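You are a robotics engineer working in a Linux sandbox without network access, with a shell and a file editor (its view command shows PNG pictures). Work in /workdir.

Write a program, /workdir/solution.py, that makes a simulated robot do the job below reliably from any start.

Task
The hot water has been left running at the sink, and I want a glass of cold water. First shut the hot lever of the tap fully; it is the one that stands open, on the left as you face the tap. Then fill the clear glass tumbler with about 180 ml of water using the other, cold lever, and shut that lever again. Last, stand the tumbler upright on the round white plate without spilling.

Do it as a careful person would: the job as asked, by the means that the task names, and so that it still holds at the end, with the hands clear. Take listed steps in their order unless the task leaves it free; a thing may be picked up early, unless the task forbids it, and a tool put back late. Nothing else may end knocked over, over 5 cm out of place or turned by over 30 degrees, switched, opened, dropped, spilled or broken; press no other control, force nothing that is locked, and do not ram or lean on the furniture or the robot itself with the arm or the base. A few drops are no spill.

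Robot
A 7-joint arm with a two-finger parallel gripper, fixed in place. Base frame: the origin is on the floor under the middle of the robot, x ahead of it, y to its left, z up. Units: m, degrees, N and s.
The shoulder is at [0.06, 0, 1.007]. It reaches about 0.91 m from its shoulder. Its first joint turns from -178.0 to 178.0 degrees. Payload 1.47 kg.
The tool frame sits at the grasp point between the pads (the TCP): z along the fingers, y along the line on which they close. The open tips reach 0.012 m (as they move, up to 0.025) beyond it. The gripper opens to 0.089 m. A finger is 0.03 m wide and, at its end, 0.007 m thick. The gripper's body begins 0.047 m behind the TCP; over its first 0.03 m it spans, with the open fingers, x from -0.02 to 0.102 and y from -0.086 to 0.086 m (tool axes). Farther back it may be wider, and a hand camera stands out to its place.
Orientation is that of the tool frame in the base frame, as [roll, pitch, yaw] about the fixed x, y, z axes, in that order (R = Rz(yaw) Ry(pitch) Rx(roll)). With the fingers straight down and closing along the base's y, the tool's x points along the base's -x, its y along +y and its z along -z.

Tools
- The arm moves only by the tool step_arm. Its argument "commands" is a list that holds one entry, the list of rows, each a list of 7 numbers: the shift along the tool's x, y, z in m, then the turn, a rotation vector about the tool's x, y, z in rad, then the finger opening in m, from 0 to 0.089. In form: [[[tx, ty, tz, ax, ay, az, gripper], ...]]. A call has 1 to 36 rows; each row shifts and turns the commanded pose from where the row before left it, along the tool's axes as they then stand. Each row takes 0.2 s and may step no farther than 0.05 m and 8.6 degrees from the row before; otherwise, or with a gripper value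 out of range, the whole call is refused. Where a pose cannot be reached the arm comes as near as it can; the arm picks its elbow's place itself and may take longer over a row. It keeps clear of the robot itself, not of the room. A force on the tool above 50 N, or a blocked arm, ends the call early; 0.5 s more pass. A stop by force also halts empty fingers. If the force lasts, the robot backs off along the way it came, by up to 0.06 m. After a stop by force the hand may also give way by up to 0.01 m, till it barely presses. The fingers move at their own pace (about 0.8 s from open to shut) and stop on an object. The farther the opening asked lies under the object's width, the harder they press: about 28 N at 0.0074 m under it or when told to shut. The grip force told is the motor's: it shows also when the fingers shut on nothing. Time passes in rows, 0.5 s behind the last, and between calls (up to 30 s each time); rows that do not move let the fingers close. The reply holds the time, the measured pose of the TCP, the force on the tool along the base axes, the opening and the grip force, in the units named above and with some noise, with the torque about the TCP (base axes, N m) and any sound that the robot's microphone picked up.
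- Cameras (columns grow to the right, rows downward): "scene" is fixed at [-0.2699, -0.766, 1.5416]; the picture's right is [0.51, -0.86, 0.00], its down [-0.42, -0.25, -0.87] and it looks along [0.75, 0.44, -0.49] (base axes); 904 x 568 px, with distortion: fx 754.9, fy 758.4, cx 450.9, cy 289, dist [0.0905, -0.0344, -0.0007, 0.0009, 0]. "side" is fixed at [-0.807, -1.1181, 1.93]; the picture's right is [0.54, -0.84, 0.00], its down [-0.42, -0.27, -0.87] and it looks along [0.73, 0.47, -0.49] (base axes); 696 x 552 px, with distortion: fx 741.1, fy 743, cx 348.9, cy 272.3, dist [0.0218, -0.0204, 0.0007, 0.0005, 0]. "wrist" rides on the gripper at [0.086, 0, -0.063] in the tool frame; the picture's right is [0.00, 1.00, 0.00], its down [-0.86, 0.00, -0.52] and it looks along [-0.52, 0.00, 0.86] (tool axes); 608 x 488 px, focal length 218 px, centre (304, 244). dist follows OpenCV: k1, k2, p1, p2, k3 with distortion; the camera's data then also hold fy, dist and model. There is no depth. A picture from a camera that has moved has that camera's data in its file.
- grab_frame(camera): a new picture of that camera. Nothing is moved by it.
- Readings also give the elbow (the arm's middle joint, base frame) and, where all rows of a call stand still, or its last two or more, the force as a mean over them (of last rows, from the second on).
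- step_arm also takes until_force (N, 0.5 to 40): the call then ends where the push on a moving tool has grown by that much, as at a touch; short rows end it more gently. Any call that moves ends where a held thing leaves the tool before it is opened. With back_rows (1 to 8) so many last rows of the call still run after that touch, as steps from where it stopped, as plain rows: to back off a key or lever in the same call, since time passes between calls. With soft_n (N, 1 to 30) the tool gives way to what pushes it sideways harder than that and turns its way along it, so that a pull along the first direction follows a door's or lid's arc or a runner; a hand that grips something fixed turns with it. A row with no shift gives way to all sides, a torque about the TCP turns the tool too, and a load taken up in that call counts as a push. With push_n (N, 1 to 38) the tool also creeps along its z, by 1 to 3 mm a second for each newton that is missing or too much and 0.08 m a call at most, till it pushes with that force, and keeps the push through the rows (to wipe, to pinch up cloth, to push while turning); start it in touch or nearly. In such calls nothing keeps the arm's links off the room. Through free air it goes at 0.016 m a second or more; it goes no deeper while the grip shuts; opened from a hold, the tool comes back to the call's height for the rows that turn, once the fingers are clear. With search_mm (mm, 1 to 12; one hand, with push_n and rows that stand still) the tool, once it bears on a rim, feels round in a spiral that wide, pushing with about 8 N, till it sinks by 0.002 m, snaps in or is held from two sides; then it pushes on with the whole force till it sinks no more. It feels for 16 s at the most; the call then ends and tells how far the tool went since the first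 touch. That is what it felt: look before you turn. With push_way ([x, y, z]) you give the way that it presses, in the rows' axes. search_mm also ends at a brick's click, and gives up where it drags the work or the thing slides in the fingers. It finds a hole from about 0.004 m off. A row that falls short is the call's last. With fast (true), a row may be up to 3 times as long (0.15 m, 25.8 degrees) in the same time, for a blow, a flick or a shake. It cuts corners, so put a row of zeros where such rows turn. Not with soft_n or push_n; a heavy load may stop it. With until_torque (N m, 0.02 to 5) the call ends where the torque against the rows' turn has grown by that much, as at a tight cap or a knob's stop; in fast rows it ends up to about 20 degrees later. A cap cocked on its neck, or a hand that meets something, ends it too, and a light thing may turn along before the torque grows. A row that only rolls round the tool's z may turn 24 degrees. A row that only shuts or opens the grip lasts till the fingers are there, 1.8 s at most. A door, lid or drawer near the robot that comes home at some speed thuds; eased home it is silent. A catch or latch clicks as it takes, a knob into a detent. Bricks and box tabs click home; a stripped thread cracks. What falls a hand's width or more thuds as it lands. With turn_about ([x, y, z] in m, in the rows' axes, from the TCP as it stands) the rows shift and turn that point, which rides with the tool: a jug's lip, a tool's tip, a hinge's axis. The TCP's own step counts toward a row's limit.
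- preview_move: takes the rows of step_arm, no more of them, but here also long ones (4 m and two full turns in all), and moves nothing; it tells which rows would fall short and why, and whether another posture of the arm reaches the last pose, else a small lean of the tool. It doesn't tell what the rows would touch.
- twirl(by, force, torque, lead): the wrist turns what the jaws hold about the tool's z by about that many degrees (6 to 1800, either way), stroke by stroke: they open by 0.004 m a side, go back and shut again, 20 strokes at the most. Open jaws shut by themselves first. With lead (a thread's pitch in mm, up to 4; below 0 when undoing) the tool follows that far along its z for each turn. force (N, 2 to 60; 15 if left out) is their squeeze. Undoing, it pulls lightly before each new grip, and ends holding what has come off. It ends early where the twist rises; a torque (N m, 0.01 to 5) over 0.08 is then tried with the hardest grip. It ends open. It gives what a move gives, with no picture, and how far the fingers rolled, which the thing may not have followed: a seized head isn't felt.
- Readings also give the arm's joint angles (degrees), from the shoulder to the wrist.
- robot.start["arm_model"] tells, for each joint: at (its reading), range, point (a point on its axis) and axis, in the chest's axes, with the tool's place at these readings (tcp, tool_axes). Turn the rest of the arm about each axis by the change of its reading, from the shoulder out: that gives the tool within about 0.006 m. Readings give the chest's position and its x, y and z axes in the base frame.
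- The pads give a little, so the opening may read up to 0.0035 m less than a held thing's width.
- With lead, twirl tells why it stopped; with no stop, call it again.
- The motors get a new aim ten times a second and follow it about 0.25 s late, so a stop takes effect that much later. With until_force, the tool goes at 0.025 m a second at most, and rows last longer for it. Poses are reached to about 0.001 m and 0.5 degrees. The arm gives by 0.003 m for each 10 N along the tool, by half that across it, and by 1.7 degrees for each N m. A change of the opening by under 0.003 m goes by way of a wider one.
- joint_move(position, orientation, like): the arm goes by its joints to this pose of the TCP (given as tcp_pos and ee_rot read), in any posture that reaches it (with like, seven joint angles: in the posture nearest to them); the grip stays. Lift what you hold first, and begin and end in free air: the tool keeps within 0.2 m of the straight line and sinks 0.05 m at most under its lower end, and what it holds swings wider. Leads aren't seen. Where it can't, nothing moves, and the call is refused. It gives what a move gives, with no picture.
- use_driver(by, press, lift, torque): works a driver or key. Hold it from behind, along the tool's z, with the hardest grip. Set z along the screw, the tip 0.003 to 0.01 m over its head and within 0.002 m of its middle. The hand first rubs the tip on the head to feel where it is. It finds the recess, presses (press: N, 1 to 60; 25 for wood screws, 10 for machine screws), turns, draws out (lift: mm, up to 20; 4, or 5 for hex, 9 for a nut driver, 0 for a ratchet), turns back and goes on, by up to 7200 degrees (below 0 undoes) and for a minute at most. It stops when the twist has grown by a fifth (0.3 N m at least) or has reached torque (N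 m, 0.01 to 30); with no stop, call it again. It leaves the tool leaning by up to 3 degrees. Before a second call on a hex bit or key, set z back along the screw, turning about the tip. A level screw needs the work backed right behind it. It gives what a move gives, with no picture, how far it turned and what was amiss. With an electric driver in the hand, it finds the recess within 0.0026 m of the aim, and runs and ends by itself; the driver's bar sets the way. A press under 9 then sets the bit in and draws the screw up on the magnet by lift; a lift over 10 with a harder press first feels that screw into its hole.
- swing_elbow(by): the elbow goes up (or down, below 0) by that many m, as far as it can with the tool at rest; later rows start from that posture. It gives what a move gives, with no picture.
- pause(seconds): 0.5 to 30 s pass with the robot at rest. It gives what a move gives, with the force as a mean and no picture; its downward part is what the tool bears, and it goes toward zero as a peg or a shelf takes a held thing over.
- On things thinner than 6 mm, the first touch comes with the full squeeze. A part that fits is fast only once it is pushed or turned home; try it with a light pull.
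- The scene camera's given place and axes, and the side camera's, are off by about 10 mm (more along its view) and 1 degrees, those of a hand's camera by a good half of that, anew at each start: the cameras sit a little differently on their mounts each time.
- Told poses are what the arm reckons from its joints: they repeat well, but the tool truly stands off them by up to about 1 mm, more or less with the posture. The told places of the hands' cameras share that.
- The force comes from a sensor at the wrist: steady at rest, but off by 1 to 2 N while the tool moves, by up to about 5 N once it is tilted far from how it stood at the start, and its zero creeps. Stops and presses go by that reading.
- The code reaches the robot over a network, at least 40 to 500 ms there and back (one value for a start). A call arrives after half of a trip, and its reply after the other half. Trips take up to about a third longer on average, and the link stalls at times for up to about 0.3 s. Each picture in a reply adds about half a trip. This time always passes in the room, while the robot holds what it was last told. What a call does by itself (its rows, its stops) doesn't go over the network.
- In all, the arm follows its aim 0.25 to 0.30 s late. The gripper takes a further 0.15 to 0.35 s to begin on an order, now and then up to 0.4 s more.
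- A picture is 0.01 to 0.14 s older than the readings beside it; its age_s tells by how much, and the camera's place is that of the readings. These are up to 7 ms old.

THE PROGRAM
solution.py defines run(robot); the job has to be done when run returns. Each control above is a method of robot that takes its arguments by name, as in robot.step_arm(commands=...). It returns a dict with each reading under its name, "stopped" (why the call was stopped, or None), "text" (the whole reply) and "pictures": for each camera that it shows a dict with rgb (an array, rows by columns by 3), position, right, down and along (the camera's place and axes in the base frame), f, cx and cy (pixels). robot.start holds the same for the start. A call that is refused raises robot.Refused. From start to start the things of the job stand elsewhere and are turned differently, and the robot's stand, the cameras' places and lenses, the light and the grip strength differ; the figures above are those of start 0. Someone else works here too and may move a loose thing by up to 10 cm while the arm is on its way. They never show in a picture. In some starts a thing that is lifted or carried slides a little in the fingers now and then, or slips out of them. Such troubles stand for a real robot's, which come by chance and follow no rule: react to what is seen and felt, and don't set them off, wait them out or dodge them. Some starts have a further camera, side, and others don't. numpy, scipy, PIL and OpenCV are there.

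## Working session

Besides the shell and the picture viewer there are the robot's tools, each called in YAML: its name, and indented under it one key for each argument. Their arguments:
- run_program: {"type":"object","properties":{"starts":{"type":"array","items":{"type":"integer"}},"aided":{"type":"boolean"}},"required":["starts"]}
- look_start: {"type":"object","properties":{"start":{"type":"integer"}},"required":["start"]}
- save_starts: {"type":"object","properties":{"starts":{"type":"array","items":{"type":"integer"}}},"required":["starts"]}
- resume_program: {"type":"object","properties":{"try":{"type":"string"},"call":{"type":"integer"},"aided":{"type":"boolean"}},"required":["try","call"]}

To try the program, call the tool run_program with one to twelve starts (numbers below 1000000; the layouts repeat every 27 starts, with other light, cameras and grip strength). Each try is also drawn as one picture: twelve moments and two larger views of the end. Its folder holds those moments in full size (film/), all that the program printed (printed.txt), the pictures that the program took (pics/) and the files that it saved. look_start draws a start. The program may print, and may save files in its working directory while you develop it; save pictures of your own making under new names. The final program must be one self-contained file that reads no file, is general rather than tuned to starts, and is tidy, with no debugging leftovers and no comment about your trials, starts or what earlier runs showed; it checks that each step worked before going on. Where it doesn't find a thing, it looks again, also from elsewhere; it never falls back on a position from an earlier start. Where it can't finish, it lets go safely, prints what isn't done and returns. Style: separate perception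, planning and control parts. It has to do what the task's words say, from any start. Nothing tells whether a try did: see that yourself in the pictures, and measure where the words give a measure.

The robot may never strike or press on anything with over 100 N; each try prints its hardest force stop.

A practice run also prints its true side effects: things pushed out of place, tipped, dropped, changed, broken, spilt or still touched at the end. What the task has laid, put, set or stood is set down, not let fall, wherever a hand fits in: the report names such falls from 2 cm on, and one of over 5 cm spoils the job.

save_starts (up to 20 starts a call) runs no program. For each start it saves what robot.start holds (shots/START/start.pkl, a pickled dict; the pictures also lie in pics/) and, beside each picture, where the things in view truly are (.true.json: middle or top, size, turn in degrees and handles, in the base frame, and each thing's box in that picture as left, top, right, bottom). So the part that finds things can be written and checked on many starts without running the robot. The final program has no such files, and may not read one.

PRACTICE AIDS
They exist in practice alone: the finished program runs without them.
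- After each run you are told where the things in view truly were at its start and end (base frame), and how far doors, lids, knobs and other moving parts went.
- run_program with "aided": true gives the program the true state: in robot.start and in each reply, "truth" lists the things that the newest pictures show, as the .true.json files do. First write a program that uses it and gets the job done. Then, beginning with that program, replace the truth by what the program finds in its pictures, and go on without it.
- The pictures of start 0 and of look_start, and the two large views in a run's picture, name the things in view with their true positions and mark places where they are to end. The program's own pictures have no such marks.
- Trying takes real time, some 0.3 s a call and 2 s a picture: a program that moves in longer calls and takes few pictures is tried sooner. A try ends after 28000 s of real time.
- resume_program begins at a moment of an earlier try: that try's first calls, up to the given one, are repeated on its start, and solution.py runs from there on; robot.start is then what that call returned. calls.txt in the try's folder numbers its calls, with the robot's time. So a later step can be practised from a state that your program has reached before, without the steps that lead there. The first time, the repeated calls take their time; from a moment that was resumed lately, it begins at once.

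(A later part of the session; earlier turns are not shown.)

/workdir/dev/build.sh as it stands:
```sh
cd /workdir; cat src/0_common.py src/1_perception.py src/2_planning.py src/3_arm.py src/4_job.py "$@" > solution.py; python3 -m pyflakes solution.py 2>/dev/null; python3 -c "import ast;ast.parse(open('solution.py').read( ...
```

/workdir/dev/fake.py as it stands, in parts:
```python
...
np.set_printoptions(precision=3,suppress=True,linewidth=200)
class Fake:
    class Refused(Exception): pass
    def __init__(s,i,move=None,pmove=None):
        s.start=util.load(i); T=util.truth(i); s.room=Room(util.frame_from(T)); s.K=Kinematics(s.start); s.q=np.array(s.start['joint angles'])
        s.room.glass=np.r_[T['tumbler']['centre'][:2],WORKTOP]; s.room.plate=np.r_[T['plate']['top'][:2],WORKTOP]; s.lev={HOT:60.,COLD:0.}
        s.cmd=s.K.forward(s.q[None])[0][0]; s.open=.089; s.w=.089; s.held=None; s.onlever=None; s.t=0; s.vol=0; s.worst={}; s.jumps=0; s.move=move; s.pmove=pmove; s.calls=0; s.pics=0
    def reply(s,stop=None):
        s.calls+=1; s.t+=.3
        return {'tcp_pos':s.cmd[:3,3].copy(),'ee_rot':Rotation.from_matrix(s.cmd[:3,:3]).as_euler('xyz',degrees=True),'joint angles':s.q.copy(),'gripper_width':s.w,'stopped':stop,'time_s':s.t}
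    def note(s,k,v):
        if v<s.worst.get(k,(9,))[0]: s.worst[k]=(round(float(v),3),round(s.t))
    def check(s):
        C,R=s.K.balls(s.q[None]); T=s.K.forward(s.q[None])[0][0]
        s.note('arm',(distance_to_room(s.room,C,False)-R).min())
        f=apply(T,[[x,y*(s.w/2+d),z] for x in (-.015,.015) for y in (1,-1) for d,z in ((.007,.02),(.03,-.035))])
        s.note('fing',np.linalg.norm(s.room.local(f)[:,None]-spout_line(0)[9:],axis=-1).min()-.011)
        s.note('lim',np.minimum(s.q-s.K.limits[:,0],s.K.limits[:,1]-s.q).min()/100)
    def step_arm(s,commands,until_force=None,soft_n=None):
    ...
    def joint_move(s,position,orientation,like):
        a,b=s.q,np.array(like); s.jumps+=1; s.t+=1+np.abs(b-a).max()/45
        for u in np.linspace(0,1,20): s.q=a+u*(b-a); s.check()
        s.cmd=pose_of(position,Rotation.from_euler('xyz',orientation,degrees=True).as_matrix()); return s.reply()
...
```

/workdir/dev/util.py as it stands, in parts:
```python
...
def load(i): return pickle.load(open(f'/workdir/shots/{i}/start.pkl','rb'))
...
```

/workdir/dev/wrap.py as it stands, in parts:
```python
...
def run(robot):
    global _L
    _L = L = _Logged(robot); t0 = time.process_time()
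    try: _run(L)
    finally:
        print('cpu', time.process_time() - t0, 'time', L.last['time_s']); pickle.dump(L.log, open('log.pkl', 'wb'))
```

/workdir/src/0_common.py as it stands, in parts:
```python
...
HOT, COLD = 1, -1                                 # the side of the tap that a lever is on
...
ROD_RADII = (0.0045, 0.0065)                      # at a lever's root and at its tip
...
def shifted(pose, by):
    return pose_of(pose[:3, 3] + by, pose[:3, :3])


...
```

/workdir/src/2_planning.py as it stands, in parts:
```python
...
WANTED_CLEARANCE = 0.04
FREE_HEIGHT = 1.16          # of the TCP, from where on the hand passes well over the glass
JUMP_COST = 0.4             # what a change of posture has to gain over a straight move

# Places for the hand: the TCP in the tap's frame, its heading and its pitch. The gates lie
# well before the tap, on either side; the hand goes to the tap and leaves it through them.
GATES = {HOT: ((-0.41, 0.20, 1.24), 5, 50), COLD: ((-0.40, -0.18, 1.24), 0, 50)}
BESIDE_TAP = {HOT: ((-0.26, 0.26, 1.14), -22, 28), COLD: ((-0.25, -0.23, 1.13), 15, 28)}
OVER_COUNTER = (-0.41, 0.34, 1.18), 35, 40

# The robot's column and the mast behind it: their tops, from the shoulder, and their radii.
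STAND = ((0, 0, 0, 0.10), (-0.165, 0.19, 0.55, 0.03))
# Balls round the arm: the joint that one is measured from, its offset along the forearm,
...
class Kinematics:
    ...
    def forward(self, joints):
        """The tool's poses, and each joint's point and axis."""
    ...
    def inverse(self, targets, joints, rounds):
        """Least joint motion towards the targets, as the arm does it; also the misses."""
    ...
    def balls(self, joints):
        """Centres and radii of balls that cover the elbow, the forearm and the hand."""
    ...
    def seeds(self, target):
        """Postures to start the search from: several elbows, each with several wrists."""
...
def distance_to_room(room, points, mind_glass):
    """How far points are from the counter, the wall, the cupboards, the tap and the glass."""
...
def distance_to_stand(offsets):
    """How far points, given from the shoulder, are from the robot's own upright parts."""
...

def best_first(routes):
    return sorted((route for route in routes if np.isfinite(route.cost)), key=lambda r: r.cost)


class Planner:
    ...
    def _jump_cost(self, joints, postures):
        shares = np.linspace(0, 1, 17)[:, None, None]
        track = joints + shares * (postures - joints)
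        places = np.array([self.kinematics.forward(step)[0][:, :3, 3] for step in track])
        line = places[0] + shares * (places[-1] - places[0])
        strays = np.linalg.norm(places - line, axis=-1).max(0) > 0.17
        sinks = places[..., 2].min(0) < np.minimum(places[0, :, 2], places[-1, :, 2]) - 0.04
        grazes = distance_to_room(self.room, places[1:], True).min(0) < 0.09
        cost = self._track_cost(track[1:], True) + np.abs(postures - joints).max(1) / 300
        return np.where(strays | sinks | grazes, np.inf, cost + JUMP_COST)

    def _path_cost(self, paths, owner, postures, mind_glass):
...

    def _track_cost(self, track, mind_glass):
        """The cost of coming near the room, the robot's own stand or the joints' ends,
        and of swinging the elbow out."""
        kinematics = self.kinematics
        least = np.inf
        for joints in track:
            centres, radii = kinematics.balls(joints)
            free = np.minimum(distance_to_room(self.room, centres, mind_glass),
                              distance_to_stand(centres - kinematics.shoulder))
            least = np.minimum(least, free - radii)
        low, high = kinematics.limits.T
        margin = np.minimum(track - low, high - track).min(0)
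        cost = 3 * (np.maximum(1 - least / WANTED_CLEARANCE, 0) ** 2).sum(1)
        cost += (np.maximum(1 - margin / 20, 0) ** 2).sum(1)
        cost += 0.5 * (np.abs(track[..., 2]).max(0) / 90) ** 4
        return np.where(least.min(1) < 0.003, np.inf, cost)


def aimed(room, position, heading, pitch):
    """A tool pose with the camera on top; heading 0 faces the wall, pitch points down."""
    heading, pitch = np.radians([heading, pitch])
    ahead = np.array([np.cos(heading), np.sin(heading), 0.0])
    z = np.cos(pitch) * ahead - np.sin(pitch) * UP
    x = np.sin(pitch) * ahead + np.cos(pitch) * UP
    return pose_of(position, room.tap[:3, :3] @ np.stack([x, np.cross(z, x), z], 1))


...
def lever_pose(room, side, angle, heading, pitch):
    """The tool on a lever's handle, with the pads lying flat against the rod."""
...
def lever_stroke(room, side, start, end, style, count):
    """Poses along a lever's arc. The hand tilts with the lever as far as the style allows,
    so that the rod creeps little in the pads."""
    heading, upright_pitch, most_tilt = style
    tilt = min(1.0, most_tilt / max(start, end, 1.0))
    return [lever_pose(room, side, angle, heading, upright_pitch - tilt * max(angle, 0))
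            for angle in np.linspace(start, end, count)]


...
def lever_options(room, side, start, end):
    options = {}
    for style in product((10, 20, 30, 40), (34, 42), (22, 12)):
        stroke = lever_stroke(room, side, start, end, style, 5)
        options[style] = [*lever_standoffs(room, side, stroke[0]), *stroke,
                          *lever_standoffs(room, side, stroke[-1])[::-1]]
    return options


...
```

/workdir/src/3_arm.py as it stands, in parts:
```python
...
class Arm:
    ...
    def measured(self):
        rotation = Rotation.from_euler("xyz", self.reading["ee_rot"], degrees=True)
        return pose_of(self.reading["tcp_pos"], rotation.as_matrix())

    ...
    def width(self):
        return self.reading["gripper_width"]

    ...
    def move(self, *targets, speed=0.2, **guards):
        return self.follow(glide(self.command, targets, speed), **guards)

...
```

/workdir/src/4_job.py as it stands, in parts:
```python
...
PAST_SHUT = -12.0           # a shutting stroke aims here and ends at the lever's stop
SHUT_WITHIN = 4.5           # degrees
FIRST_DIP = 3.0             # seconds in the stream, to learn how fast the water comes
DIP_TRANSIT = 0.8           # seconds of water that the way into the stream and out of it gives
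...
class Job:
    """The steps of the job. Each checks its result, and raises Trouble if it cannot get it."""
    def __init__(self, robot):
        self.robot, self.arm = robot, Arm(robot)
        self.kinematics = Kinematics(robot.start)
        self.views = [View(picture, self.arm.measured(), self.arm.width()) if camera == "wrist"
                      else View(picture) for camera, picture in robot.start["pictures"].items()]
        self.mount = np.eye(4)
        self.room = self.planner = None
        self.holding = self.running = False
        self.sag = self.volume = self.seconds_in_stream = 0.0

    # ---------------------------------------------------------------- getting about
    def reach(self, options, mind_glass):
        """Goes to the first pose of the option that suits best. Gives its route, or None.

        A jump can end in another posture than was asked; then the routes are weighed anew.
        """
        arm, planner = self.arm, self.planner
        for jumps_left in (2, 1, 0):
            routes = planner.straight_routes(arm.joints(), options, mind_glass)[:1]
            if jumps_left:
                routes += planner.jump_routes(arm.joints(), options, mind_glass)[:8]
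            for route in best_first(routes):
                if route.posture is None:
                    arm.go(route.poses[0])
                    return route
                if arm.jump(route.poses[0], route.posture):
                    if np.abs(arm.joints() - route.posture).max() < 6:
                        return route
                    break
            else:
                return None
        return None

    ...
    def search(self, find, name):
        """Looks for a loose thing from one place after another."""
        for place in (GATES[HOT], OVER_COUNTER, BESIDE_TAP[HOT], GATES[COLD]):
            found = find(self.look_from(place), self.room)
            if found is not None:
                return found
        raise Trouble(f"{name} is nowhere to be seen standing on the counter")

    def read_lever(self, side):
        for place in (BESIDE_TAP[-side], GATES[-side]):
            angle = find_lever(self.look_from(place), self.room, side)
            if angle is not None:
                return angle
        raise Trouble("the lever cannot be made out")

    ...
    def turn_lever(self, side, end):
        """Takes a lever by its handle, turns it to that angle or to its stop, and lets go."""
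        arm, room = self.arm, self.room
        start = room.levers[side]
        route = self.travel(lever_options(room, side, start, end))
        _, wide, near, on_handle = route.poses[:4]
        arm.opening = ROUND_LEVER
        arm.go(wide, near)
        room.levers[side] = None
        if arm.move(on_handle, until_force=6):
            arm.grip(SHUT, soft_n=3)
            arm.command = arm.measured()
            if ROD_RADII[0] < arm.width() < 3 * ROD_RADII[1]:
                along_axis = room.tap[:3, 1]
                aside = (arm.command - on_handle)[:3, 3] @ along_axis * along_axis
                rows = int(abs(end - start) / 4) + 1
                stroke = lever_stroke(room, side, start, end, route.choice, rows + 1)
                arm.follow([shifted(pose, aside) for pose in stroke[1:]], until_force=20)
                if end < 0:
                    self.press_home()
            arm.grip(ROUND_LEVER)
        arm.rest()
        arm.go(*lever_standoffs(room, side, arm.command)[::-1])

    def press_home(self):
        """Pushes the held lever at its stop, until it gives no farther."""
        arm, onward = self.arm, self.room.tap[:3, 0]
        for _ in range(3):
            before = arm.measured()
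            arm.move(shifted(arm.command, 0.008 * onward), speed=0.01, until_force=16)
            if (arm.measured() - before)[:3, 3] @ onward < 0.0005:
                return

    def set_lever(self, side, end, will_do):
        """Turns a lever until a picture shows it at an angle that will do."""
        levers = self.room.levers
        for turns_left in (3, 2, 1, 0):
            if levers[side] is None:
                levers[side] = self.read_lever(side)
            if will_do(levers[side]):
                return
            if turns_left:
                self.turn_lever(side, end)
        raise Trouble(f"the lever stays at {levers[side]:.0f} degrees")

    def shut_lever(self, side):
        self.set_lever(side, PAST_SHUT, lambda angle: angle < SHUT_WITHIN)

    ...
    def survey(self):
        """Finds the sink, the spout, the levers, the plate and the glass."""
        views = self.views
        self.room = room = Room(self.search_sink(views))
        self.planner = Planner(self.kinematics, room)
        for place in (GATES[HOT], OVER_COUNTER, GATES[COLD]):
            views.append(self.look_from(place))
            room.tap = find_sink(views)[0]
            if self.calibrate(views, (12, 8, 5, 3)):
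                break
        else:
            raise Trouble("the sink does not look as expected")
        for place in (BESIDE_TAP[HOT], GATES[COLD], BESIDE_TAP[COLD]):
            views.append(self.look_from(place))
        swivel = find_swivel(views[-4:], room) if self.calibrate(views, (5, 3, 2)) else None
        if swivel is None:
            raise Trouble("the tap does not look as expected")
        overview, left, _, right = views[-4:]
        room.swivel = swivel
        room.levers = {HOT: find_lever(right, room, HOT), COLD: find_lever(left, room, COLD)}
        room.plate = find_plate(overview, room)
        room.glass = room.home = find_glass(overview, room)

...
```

```bash
cd /workdir && python3 - <<'EOF'
p='src/2_planning.py'; s=open(p).read()
old=s[s.index('# Places for the hand'):s.index('# The robot\'s column')]
new='''# Places for the hand: the TCP in the tap's frame, its heading and its pitch.
BEFORE_TAP = {HOT: ((-0.41, 0.20, 1.24), 5, 50), COLD: ((-0.40, -0.18, 1.24), 0, 50)}
BESIDE_TAP = {HOT: ((-0.26, 0.26, 1.14), -22, 28), COLD: ((-0.25, -0.23, 1.13), 15, 28)}
OVER_COUNTER = (-0.41, 0.34, 1.18), 35, 40
# The hand goes to the tap and leaves it through these gates, well clear of the spout.
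GATES = {HOT: ((-0.31, 0.24, 1.16), 10, 75), COLD: BEFORE_TAP[COLD]}

'''
s=s.replace(old,new)
s=s.replace("JUMP_COST = 0.4 ","JUMP_COST = 0.7 ")
s=s.replace("product((10, 20, 30, 40), (34, 42), (22, 12))","product((10, 20, 30), (34, 42), (12, 0, -10))")
s=s.replace('''    """Poses along a lever's arc. The hand tilts with the lever as far as the style allows,
    so that the rod creeps little in the pads."""
    heading, upright_pitch, most_tilt = style
    tilt = min(1.0, most_tilt / max(start, end, 1.0))
    return [lever_pose(room, side, angle, heading, upright_pitch - tilt * max(angle, 0))
            for angle in np.linspace(start, end, count)]
''','''    """Poses along a lever's arc. The style gives the hand's heading, its pitch at the
    upright lever, and how far it tilts along with the lever as that opens."""
    heading, pitch, tilt = style
    return [lever_pose(room, side, angle, heading, pitch - tilt * max(angle, 0) / max(start, end, 20))
            for angle in np.linspace(start, end, count)]
''')
s=s.replace('''        cost = self._track_cost(track[1:], True) + np.abs(postures - joints).max(1) / 300
        return np.where(strays | sinks | grazes, np.inf, cost + JUMP_COST)
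''','''        change = np.abs(postures - joints).max(1)
        cost = JUMP_COST + self._track_cost(track[1:], True) + change / 300
        return np.where(strays | sinks | grazes | (change < 2 * SAME_POSTURE), np.inf, cost)
''')
s=s.replace("JUMP_COST = 0.7             # what a change of posture has to gain over a straight move\n","JUMP_COST = 0.7             # what a change of posture has to gain over a straight move\nSAME_POSTURE = 6.0          # degrees in any joint\n")
open(p,'w').write(s)

p='src/4_job.py'; s=open(p).read()
s=s.replace("route.posture).max() < 6:","route.posture).max() < SAME_POSTURE:")
s=s.replace("for place in (GATES[HOT], OVER_COUNTER, BESIDE_TAP[HOT], GATES[COLD]):","for place in (BEFORE_TAP[HOT], OVER_COUNTER, BESIDE_TAP[HOT], BEFORE_TAP[COLD]):")
s=s.replace("for place in (BESIDE_TAP[-side], GATES[-side]):","for place in (BESIDE_TAP[-side], BEFORE_TAP[-side]):")
s=s.replace("for place in (GATES[HOT], OVER_COUNTER, GATES[COLD]):","for place in (BEFORE_TAP[HOT], OVER_COUNTER, BEFORE_TAP[COLD]):")
s=s.replace("for place in (BESIDE_TAP[HOT], GATES[COLD], BESIDE_TAP[COLD]):","for place in (BESIDE_TAP[HOT], BEFORE_TAP[COLD], BESIDE_TAP[COLD]):")
s=s.replace("SHUT_WITHIN = 4.5           # degrees\n","SHUT_WITHIN = 8.0           # degrees, as a lever may look that has been felt at its stop\n")
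s=s.replace('''        self.holding = self.running = False
''','''        self.holding = self.running = False
        self.felt_stop = {HOT: False, COLD: False}
''')
s=s.replace('''        room.levers[side] = None
        if arm.move(on_handle''','''        room.levers[side], self.felt_stop[side] = None, False
        if arm.move(on_handle''')
s=s.replace("            if ROD_RADII[0] < arm.width() < 3 * ROD_RADII[1]:\n","            if self.grips_lever():\n")
s=s.replace('''                if end < 0:
                    self.press_home()
''','''                self.felt_stop[side] = end < 0 and self.press_home()
''')
old=s[s.index('    def press_home'):s.index('    def set_lever')]
new='''    def grips_lever(self):
        return ROD_RADII[0] < self.arm.width() < 3 * ROD_RADII[1]

    def press_home(self):
        """Pushes the held lever until it gives no farther. Tells whether it got there."""
        arm, onward = self.arm, self.room.tap[:3, 0]
        for _ in range(4):
            if not self.grips_lever():
                break
            before = arm.measured()
            arm.move(shifted(arm.command, 0.008 * onward), speed=0.01, until_force=16)
            if (arm.measured() - before)[:3, 3] @ onward < 0.0005:
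                return True
        return False

'''
s=s.replace(old,new)
s=s.replace("lambda angle: angle < SHUT_WITHIN)","lambda angle: self.felt_stop[side] and angle < SHUT_WITHIN)")
open(p,'w').write(s)

p='dev/fake.py'; s=open(p).read()
s=s.replace("        a,b=s.q,np.array(like); s.jumps+=1;","        if ROUGH and RNG.random()<.25: raise s.Refused()\n        if ROUGH: like=s.K.inverse(s.K.forward(np.array([like]))[0],np.array([like])+RNG.normal(0,8,7),20)[0][0]\n        a,b=s.q,np.array(like); s.jumps+=1;")
s=s.replace("class Fake:","import os; ROUGH=os.environ.get('ROUGH'); RNG=np.random.default_rng(int(ROUGH or 0))\nclass Fake:")
s=s.replace("        s.note('lim',","        s.note('stand',(distance_to_stand(C-s.K.shoulder)-R).min()); s.note('-j3',-abs(s.q[2])/100)\n        s.note('lim',")
open(p,'w').write(s)
EOF
awk 'length>100' src/*.py; cd dev; (timeout 560 python3 fake.py 0 1 2 3 4 5 23 24 > /tmp/a.txt 2>&1 &) ; timeout 560 python3 fake.py 6 14 16 18 21 15 9 20; sleep 8; cat /tmp/a.txt
```

```text
    return [lever_pose(room, side, angle, heading, pitch - tilt * max(angle, 0) / max(start, end, 20))
6 J1.2 0.4 0.1 0.2 J3.3 0.5 1.1 0.7 1.8 1.6 1.3 J1.5 | t 303 calls 122 pics 35 cpu 13 vol 178 {'arm': (0.02, 162), 'fing': (0.036, 48), 'stand': (0.023, 245), '-j3': (-1.041, 228), 'lim': (0.184, 130), '-jerk': (-0.108, 92), '-miss': (-0.0, 303)}
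14 0.3 0.7 0.2 0.5 2.1 0.5 1.2 0.7 1.4 1.7 0.7 0.7 | t 291 calls 120 pics 34 cpu 14 vol 178 {'-jerk': (-0.125, 16), '-miss': (-0.0, 291), 'arm': (0.02, 161), 'fing': (0.036, 51), 'stand': (0.053, 4), '-j3': (-0.971, 77), 'lim': (0.243, 1)}
16 0.4 0.5 0.2 0.3 J3.0 0.5 1.0 0.8 J2.2 J2.4 0.5 0.6 | t 297 calls 122 pics 35 cpu 13 vol 178 {'-jerk': (-0.166, 35), '-miss': (-0.0, 297), 'arm': (0.02, 161), 'fing': (0.042, 73), 'stand': (0.04, 89), '-j3': (-0.874, 75), 'lim': (0.281, 122)}
18 J1.0 0.6 0.2 0.4 3.1 0.5 1.5 0.7 1.8 J1.9 0.5 1.1 | t 305 calls 124 pics 36 cpu 14 vol 178 {'arm': (0.014, 34), 'fing': (0.047, 47), 'stand': (0.035, 3), '-j3': (-1.008, 70), 'lim': (0.217, 126), '-jerk': (-0.12, 33), '-miss': (-0.0, 305)}
21 0.3 0.6 0.2 0.6 2.0 0.8 0.6 0.7 1.6 0.8 J1.4 0.8 | t 300 calls 120 pics 34 cpu 13 vol 178 {'-jerk': (-0.194, 36), '-miss': (-0.0, 300), 'arm': (0.02, 165), 'fing': (0.047, 233), 'stand': (0.039, 239), '-j3': (-0.593, 57), 'lim': (0.42, 37)}
15 0.4 0.6 0.2 0.6 2.2 0.7 0.6 0.7 1.5 J1.5 1.0 0.8 | t 298 calls 118 pics 34 cpu 13 vol 178 {'-jerk': (-0.223, 38), '-miss': (-0.0, 297), 'arm': (0.02, 166), 'fing': (0.055, 52), 'stand': (0.034, 238), '-j3': (-0.691, 247), 'lim': (0.16, 1)}
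9 J1.2 0.5 0.2 0.2 J2.8 0.9 J1.9 0.6 1.3 J2.0 0.6 0.6 | t 302 calls 123 pics 35 cpu 12 vol 178 {'arm': (0.02, 164), 'fing': (0.036, 48), 'stand': (0.033, 210), '-j3': (-0.923, 60), 'lim': (0.283, 189), '-jerk': (-0.09, 240), '-miss': (-0.0, 302)}
20 0.4 0.7 0.2 0.7 2.8 0.6 J1.7 0.8 1.4 1.0 0.7 0.7 | t 306 calls 121 pics 35 cpu 13 vol 178 {'-jerk': (-0.125, 17), '-miss': (-0.0, 306), 'arm': (0.02, 166), 'fing': (0.036, 51), 'stand': (0.036, 245), '-j3': (-0.865, 27), 'lim': (0.357, 186)}
0 0.3 0.6 0.2 0.4 J2.9 0.9 J1.9 0.6 1.3 J2.1 0.6 0.6 | t 303 calls 123 pics 35 cpu 13 vol 178 {'-jerk': (-0.107, 15), '-miss': (-0.0, 303), 'arm': (0.02, 165), 'fing': (0.036, 48), 'stand': (0.033, 213), '-j3': (-0.925, 60), 'lim': (0.282, 190)}
1 0.3 0.7 0.1 0.6 J3.2 0.8 0.8 0.7 1.4 0.8 0.7 0.7 | t 296 calls 118 pics 34 cpu 15 vol 178 {'-jerk': (-0.251, 36), '-miss': (-0.0, 296), 'arm': (0.02, 163), 'fing': (0.055, 49), 'stand': (0.039, 242), '-j3': (-0.657, 61), 'lim': (0.241, 39)}
2 0.3 0.8 0.1 0.4 J2.9 0.5 1.0 0.7 1.4 1.8 0.7 0.7 | t 291 calls 118 pics 34 cpu 14 vol 178 {'-jerk': (-0.122, 31), '-miss': (-0.0, 291), 'arm': (0.02, 160), 'fing': (0.036, 50), 'stand': (0.036, 14), '-j3': (-0.915, 76), 'lim': (0.279, 160)}
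3 0.2 0.7 0.1 J1.1 J3.3 0.5 1.7 0.7 1.4 J1.9 J1.6 0.7 | t 294 calls 120 pics 34 cpu 14 vol 178 {'-jerk': (-0.127, 11), '-miss': (-0.0, 294), 'arm': (0.02, 161), 'fing': (0.036, 51), 'stand': (0.037, 98), '-j3': (-0.994, 78), 'lim': (0.056, 74)}
4 0.4 0.8 0.2 0.5 J3.1 0.6 J1.5 J1.4 1.3 1.4 0.6 0.6 | t 293 calls 119 pics 34 cpu 13 vol 178 {'-jerk': (-0.221, 37), '-miss': (-0.0, 292), 'arm': (0.02, 161), 'fing': (0.047, 226), 'stand': (0.049, 14), '-j3': (-0.871, 219), 'lim': (0.15, 42)}
5 0.3 0.8 0.1 0.6 J3.3 0.6 J1.4 J1.4 1.5 J1.5 J1.4 0.8 | t 295 calls 123 pics 35 cpu 12 vol 178 {'-jerk': (-0.233, 35), '-miss': (-0.0, 295), 'arm': (0.02, 161), 'fing': (0.055, 224), 'stand': (0.038, 235), '-j3': (-0.723, 62), 'lim': (0.137, 39)}
23 NONE J1.3 J0.8 0.6 0.1 1.0 3.3 0.7 J1.6 0.9 1.4 0.9 1.1 0.7 | t 301 calls 120 pics 34 cpu 14 vol 178 {'arm': (0.014, 37), 'fing': (0.047, 49), 'stand': (0.028, 245), '-j3': (-0.796, 61), 'lim': (0.366, 132), '-jerk': (-0.13, 29), '-miss': (-0.0, 300)}
24 J1.3 0.6 0.2 J1.2 2.5 0.6 J2.0 0.6 1.3 1.3 0.6 0.6 | t 295 calls 121 pics 34 cpu 12 vol 178 {'arm': (0.02, 163), 'fing': (0.047, 228), 'stand': (0.034, 68), '-j3': (-0.977, 78), 'lim': (0.142, 40), '-jerk': (-0.21, 36), '-miss': (-0.0, 295)}
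```

```bash
cd /workdir && python3 - <<'EOF'
p='src/2_planning.py'; s=open(p).read()
old=s[s.index('    def _track_cost'):s.index('def aimed')]
new='''    def _track_cost(self, track, mind_glass):
        """The cost of coming near the room, the robot's own stand or the joints' ends,
        and of dropping the elbow. What is too near at the outset must not get much nearer."""
        kinematics = self.kinematics
        clearances, elbow = [], np.inf
        for joints in track:
            centres, radii = kinematics.balls(joints)
            offsets = centres - kinematics.shoulder
            clearances.append(np.minimum(distance_to_room(self.room, centres, mind_glass),
                                         distance_to_stand(offsets)) - radii)
            elbow = np.minimum(elbow, offsets[:, 0, 2])
        least = np.min(clearances, axis=0)
        low, high = kinematics.limits.T
        margin = np.minimum(track - low, high - track).min(0)
        cost = (3 * shortfall(least, WANTED_CLEARANCE).sum(1) + shortfall(margin, 20).sum(1)
                + 2 * shortfall(elbow, 0.2))
        return np.where((least < np.minimum(0.003, clearances[0] - 0.005)).any(1), np.inf, cost)


'''
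s=s.replace(old,new)
s=s.replace('''def best_first(routes):''','''def shortfall(values, wanted):
    return np.maximum(1 - values / wanted, 0) ** 2


def best_first(routes):''')
s=s.replace("self._track_cost(track[1:], True) + change","self._track_cost(track, True) + change")
s=s.replace('''    heading, pitch, tilt = style
    return [lever_pose(room, side, angle, heading, pitch - tilt * max(angle, 0) / max(start, end, 20))
''','''    heading, pitch, tilt = style
    rate = tilt / max(start, end, 20.0)
    return [lever_pose(room, side, angle, heading, pitch - rate * max(angle, 0))
''')
open(p,'w').write(s)
p='dev/fake.py'; s=open(p).read()
s=s.replace("s.note('-j3',-abs(s.q[2])/100)","s.note('elb',C[0,0,2]-1.007)")
open(p,'w').write(s)
EOF
cd dev; python3 - <<'EOF'
import util,numpy as np
for i in range(13): print(i,np.round(util.load(i)['joint angles']),np.round(util.load(i+27)['joint angles']))
EOF
(timeout 560 python3 fake.py 0 1 2 3 4 5 23 24 > /tmp/a.txt 2>&1 &) ; timeout 560 python3 fake.py 6 14 16 18 21 15 9 20; sleep 8; cat /tmp/a.txt
```

```text
0 [-30. -22. -10.  96.  -4. 106. 140.] [-15.  -3. -24.  80.  -1. 103. 141.]
1 [  63.  -18.    1.   87.    0.  111. -117.] [  53.   -2.    4.   76.    0.  105. -123.]
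2 [  44.  -15.   -0.   84.    0.  111. -136.] [  43.  -13.    0.   86.    0.  106. -137.]
3 [ 95.  -9.   1.  78.   0. 111. -84.] [  58.  -36.  -14.  109.   -9.  106. -136.]
4 [  64.  -25.  -17.   84.   -8.  120. -136.] [  71.  -43.  -29.   99.  -22.  118. -142.]
5 [ 87. -17.   0.  81.   0. 116. -92.] [103. -17.   0. 102.   0.  95. -77.]
6 [-116.  -42.   45.   86.   33.  121.  119.] [-86.   0.   0.  81.   0.  99.  94.]
7 [-84.  -7.  -0.  85.   0. 102.  95.] [ 107.  -51.  -31.   81.  -37.  139. -123.]
8 [-79. -20.  -0.  96.   0. 104. 101.] [-83. -41.  36. 106.  24. 108. 133.]
9 [-86. -17.  -0.  80.  -0. 117.  94.] [-92. -17.  -0.  96.   0. 101.  88.]
10 [ 104.  -50.  -30.   77.  -39.  142. -129.] [-36. -22.   0.  92.   0. 110. 145.]
11 [  54.  -33.  -11.  105.   -6.  107. -137.] [  67.  -20.    1.   83.    0.  117. -112.]
12 [-42. -28.  16.  88.   8. 119. 156.] [  52.   -9.    1.   89.    0.  100. -127.]
6 J1.3 J1.4 0.4 0.3 J2.7 J1.2 0.7 J1.3 1.4 J2.0 J1.4 0.7 | t 294 calls 122 pics 35 cpu 13 vol 178 {'arm': (0.02, 158), 'fing': (0.047, 222), 'stand': (0.03, 19), 'elb': (0.147, 12), 'lim': (0.134, 197), '-jerk': (-0.142, 36), '-miss': (-0.0, 294)}
14 0.3 0.7 0.1 0.3 2.1 0.7 1.1 0.7 1.3 2.2 0.7 0.6 | t 292 calls 120 pics 34 cpu 13 vol 178 {'-jerk': (-0.126, 246), '-miss': (-0.0, 291), 'arm': (0.02, 161), 'fing': (0.036, 51), 'stand': (0.053, 4), 'elb': (0.059, 224), 'lim': (0.243, 1)}
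16 0.5 0.6 0.2 J1.1 2.2 0.6 1.3 J1.3 J2.2 J2.8 J1.4 0.6 | t 297 calls 122 pics 35 cpu 12 vol 178 {'-jerk': (-0.126, 55), '-miss': (-0.0, 296), 'arm': (0.02, 162), 'fing': (0.036, 51), 'stand': (0.04, 34), 'elb': (0.087, 76), 'lim': (0.184, 253)}
18 J1.0 0.5 0.1 0.9 2.4 J1.1 0.8 0.8 1.5 J1.8 0.5 1.7 | t 304 calls 124 pics 36 cpu 12 vol 178 {'arm': (0.02, 159), 'fing': (0.036, 48), 'stand': (0.029, 89), 'elb': (0.087, 23), 'lim': (0.288, 145), '-jerk': (-0.129, 52), '-miss': (-0.0, 303)}
21 0.3 0.6 0.2 0.6 2.3 0.7 0.6 0.6 1.5 0.8 J1.4 J1.6 | t 299 calls 120 pics 34 cpu 12 vol 178 {'-jerk': (-0.194, 36), '-miss': (-0.0, 299), 'arm': (0.02, 165), 'fing': (0.047, 233), 'stand': (0.039, 239), 'elb': (0.143, 48), 'lim': (0.286, 257)}
15 0.4 0.6 0.2 0.4 2.2 0.7 0.6 0.6 1.4 J1.6 0.7 0.7 | t 297 calls 118 pics 34 cpu 13 vol 178 {'-jerk': (-0.223, 38), '-miss': (-0.0, 297), 'arm': (0.02, 166), 'fing': (0.055, 52), 'stand': (0.034, 238), 'elb': (0.181, 52), 'lim': (0.16, 1)}
9 J1.2 0.6 0.1 0.2 J2.8 J1.1 1.2 0.8 1.5 1.8 0.9 0.8 | t 300 calls 122 pics 35 cpu 12 vol 178 {'arm': (0.019, 35), 'fing': (0.047, 48), 'stand': (0.037, 87), 'elb': (0.104, 74), 'lim': (0.219, 184), '-jerk': (-0.147, 34), '-miss': (-0.0, 299)}
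20 0.4 0.7 0.1 0.3 J2.7 J1.1 1.0 0.7 1.4 1.8 0.6 0.7 | t 295 calls 120 pics 35 cpu 13 vol 178 {'-jerk': (-0.133, 94), '-miss': (-0.0, 294), 'arm': (0.02, 157), 'fing': (0.036, 49), 'stand': (0.048, 199), 'elb': (0.066, 220), 'lim': (0.274, 164)}
0 0.3 0.6 0.1 0.9 J2.9 1.0 1.4 0.7 1.5 J2.9 0.8 0.8 | t 298 calls 122 pics 35 cpu 12 vol 178 {'-jerk': (-0.147, 35), '-miss': (-0.0, 297), 'arm': (0.019, 37), 'fing': (0.042, 74), 'stand': (0.006, 201), 'elb': (0.072, 73), 'lim': (0.164, 201)}
1 0.3 0.6 0.1 0.5 J2.8 1.1 1.0 0.6 2.0 J1.8 J1.4 0.9 | t 293 calls 118 pics 34 cpu 11 vol 178 {'-jerk': (-0.152, 36), '-miss': (-0.0, 293), 'arm': (0.02, 164), 'fing': (0.038, 74), 'stand': (0.062, 13), 'elb': (0.086, 62), 'lim': (0.178, 237)}
2 0.3 0.7 0.1 0.4 J2.8 J1.1 1.0 0.7 1.4 1.8 0.6 0.6 | t 290 calls 118 pics 34 cpu 14 vol 178 {'-jerk': (-0.132, 95), '-miss': (-0.0, 289), 'arm': (0.02, 158), 'fing': (0.036, 50), 'stand': (0.036, 14), 'elb': (0.066, 220), 'lim': (0.274, 164)}
3 0.2 0.7 0.1 J1.1 2.9 1.0 1.7 0.6 1.3 J2.0 J1.5 0.7 | t 295 calls 120 pics 34 cpu 13 vol 178 {'-jerk': (-0.127, 11), '-miss': (-0.0, 294), 'arm': (0.014, 37), 'fing': (0.042, 75), 'stand': (0.037, 99), 'elb': (0.078, 74), 'lim': (0.056, 74)}
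4 0.4 0.6 0.1 0.4 2.0 J1.4 0.8 J1.5 1.4 J1.9 J1.3 0.7 | t 288 calls 118 pics 34 cpu 9 vol 178 {'-jerk': (-0.171, 38), '-miss': (-0.0, 288), 'arm': (0.02, 160), 'fing': (0.047, 222), 'stand': (0.034, 38), 'elb': (0.129, 222), 'lim': (0.131, 87)}
5 0.3 0.7 0.1 0.5 J3.3 0.4 1.1 0.6 1.5 NONE J5.4 J7.5 0.6 1.0 | t 305 calls 123 pics 35 cpu 13 vol 178 {'-jerk': (-0.233, 35), '-miss': (-0.0, 305), 'arm': (0.02, 164), 'fing': (0.047, 232), 'stand': (0.012, 216), 'elb': (0.138, 296), 'lim': (0.023, 224)}
Trouble: the arm finds no way there.
Trouble: the arm finds no way there.
Trouble: the arm finds no way there.
Trouble: the arm finds no way there.
The cold water may still be running.
Not done: draw the cold water; stand the glass on the plate
23 NONE J1.2 J0.9 0.7 0.1 0.5 J3.1 J1.2 0.9 0.7 1.4 NONE NONE 0.7 NONE J3.3 NONE NONE NONE 1.4 NONE 1.4 NONE NONE NONE 1.4 NONE 1.4 NONE NONE NONE 1.4 NONE 1.4 NONE | t 237 calls 90 pics 25 cpu 17 vol 178 {'arm': (0.02, 159), 'fing': (0.036, 49), 'stand': (0.034, 4), 'elb': (0.143, 71), 'lim': (0.0, 208), '-jerk': (-0.265, 205), '-miss': (-0.001, 227)}
24 J1.3 0.6 0.2 J1.1 2.4 J1.2 0.6 J1.3 1.4 J1.6 J1.2 0.7 | t 295 calls 120 pics 34 cpu 12 vol 178 {'arm': (0.02, 162), 'fing': (0.055, 227), 'stand': (0.035, 18), 'elb': (0.183, 285), 'lim': (0.243, 39), '-jerk': (-0.248, 35), '-miss': (-0.0, 295)}
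```

```bash
cd /workdir/dev; cat > t_j5.py <<'EOF'
from t_hot4 import *
import fake
_r=Job.reach
def reach(self,o,m):
    q=self.arm.joints(); r=_r(self,o,m); print(round(fake.R.t),q.round().astype(int),'->',r and (np.round(r.choice),round(r.cost,1),r.posture is not None),self.arm.joints().round().astype(int)); 
    if r is None and not SEEN:
        SEEN.append(1) if fake.R.t>10 else None; K=self.kinematics; p=list(o.values())[0][0]; S=K.seeds(p); P,miss=K.inverse(np.tile(p,(len(S),1,1)),S,30); P=P[miss<.001]
        for b in P[:24:2]:
            u=np.linspace(0,1,17)[:,None]; tr=q+u*(b-q); pl=K.forward(tr)[0][:,:3,3]; C,rr=K.balls(tr)
            print('    ',b.round().astype(int),'stray %.2f sink %.2f graze %.2f room %.3f stand %.3f'%(np.linalg.norm(pl-pl[0]-u*(pl[-1]-pl[0]),axis=1).max(),min(pl[0,2],pl[-1,2])-pl[:,2].min(),distance_to_room(self.room,pl[1:],True).min(),(distance_to_room(self.room,C,True)-rr).min(),(distance_to_stand(C-K.shoulder)-rr).min()))
    return r
Job.reach=reach
_c=Job.check_hold
def ch(self): print('      hold',self.arm.joints().round().astype(int)); return _c(self)
Job.check_hold=ch
for i in sys.argv[1:]:
    SEEN=[]; fake.R=Fake(int(i)); run(fake.R)
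EOF
python3 t_j5.py 23 | head -64
```

```text
0 [-87 -48  32  96  28 124 132] -> None [-87 -48  32  96  28 124 132]
     [-131   45  170  123  -35   72   45] stray 0.26 sink 0.24 graze 0.09 room 0.091 stand 0.034
     [-109   49  161  121  -48   83   55] stray 0.24 sink 0.22 graze 0.10 room 0.089 stand 0.034
     [-22 -53  25 124  19  65   2] stray 0.03 sink 0.01 graze 0.24 room 0.151 stand -0.055
     [  5 -46  12 125  -4  62  21] stray 0.05 sink 0.00 graze 0.24 room 0.152 stand -0.036
     [ 17 -45   6 125 -14  64  28] stray 0.06 sink 0.00 graze 0.24 room 0.152 stand -0.034
     [ 27 -44   1 124 -21  66  34] stray 0.07 sink 0.00 graze 0.24 room 0.152 stand -0.034
     [ 55 -46 -13 123 -39  75  48] stray 0.11 sink 0.00 graze 0.24 room 0.152 stand -0.037
     [ 60 -47 -15 122 -41  77  50] stray 0.11 sink 0.00 graze 0.24 room 0.152 stand -0.036
     [ 158   53 -155  124   19   65    2] stray 0.31 sink 0.28 graze 0.04 room 0.060 stand -0.039
     [ 85 -53 -23 120 -55  91  60] stray 0.15 sink 0.00 graze 0.24 room 0.152 stand -0.045
     [  4 -46  13 125  -4  62  20] stray 0.05 sink 0.00 graze 0.24 room 0.152 stand -0.037
     [ 39 -44  -5 124 -29  69  40] stray 0.09 sink 0.00 graze 0.24 room 0.152 stand -0.034
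4 [-87 -48  32  96  28 124 132] -> (array([ 0., -8.]), np.float64(1.2), True) [-63 -16  70  94  14  77   5]
7 [-63 -16  70  94  14  77   5] -> (array([ 0., -8.]), np.float64(0.9), True) [  8 -39  10 122  -8  59  23]
11 [  8 -39  10 122  -8  59  23] -> (array([-0.,  0.]), np.float64(0.7), False) [12 -8  6 99 -1 75  8]
22 [12 -8  6 99 -1 75  8] -> (array([ 0., -8.]), np.float64(0.1), False) [  1 -27 -32 110   2  57 -26]
25 [  1 -27 -32 110   2  57 -26] -> (array([-0., -8.]), np.float64(0.5), False) [  4 -30 -36 109   5  61 -35]
34 [  0 -28 -34 109   7  62 -37] -> (array([ 10,  42, -10]), np.float64(3.1), True) [ 63 -11 -39  99 -11  75  15]
58 [ 92 -20 -60  98 -23  79  24] -> (array([-0.,  0.]), np.float64(1.2), True) [ 25 -40 -46 109 -14  63 -21]
64 [ 23 -39 -45 109 -12  62 -23] -> (array([20, 34,  0]), np.float64(0.9), False) [ 23 -39 -45 109 -12  62 -23]
85 [ 19 -37 -44 109  -9  62 -25] -> (array([-0.,  0.]), np.float64(0.7), False) [28 -8 -8 99 -4 75 10]
96 [27 -8 -8 99 -4 75 10] -> (array([38.,  0.]), np.float64(1.4), False) [ 38 -36  -1 156  -5 -10   4]
      hold [ 33   6   6 151   1 -47  -1]
      hold [ 28   1   1 158   3 -49  -1]
      hold [ 23  -2  -4 162   2 -50  -1]
      hold [ 17  -2 -10 162   0 -50  -1]
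      hold [ 12   1 -16 158  -1 -49   0]
      hold [  9   3 -18 155  -1 -48   1]
      hold [  9   3 -19 155  -1 -48   1]
      hold [  9   3 -19 155  -1 -48   1]
      hold [ 10   3 -19 155  -1 -48   1]
      hold [ 10   3 -19 155  -1 -48   1]
      hold [ 18  -1 -11 160  10 -50  -4]
      hold [ 26  -2  -3 161  21 -50  -8]
      hold [ 33   1   5 157  31 -51 -12]
      hold [ 40   6  11 150  39 -51 -17]
      hold [ 43  10  13 145  41 -50 -19]
204 [ 46 -20  20 134  98 -36 -75] -> None [ 46 -20  20 134  98 -36 -75]
     [-149   45  132  108  -22   65  -16] stray 0.34 sink 0.13 graze 0.05 room 0.018 stand 0.105
     [-113  -33   40  104   59   88  -70] stray 0.20 sink 0.00 graze 0.09 room 0.022 stand 0.051
     [-82 -24  24 106  44  76 -62] stray 0.20 sink 0.00 graze 0.11 room 0.009 stand 0.077
     [-32 -22 -12 108  25  66 -49] stray 0.21 sink 0.00 graze 0.10 room 0.012 stand 0.092
     [-40 -22  -6 108  28  67 -51] stray 0.21 sink 0.00 graze 0.10 room 0.010 stand 0.090
     [ -1 -28 -33 109   8  62 -38] stray 0.22 sink 0.00 graze 0.08 room 0.030 stand 0.105
     [  7 -31 -38 109   2  61 -33] stray 0.22 sink 0.00 graze 0.07 room 0.039 stand 0.105
     [ 29 -43 -47 108 -19  64 -18] stray 0.25 sink 0.00 graze 0.07 room 0.074 stand 0.105
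     [ 34 -46 -48 108 -24  65 -14] stray 0.26 sink 0.00 graze 0.08 room 0.087 stand 0.105
     [ 44 -55 -48 107 -36  71  -6] stray 0.28 sink 0.00 graze 0.12 room 0.107 stand 0.105
     [ -8 -26 -29 109  12  62 -41] stray 0.21 sink 0.00 graze 0.08 room 0.025 stand 0.105
     [ 32 -45 -48 108 -22  65 -16] stray 0.25 sink 0.00 graze 0.08 room 0.082 stand 0.105
204 [ 46 -20  20 134  98 -36 -75] -> None [ 46 -20  20 134  98 -36 -75]
206 [ 46 -20  20 134  98 -36 -75] -> (array([-0., -8.]), np.float64(0.7), False) [  67  -20  -13  108  147  -48 -141]
206 [  67  -20  -13  108  147  -48 -141] -> None [  67  -20  -13  108  147  -48 -141]
208 [  67  -20  -13  108  147  -48 -141] -> (array([-0., -8.]), np.float64(3.3), True) [  79  -43  -59   71  131  -85 -175]
208 [  79  -43  -59   71  131  -85 -175] -> None [  79  -43  -59   71  131  -85 -175]
Trouble: the arm finds no way there.
208 [  79  -43  -59   71  131  -85 -175] -> None [  79  -43  -59   71  131  -85 -175]
208 [  79  -43  -59   71  131  -85 -175] -> None [  79  -43  -59   71  131  -85 -175]
213 [  79  -43  -59   71  131  -85 -175] -> (array([0., 0.]), np.float64(1.4), False) [  89  -21  -38  103  149  -46 -156]
213 [  89  -21  -38  103  149  -46 -156] -> None [  89  -21  -38  103  149  -46 -156]
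218 [  89  -21  -38  103  149  -46 -156] -> (array([-0., -8.]), np.float64(1.4), False) [  79  -43  -59   71  131  -85 -175]
218 [  79  -43  -59   71  131  -85 -175] -> None [  79  -43  -59   71  131  -85 -175]
Trouble: the arm finds no way there.
```

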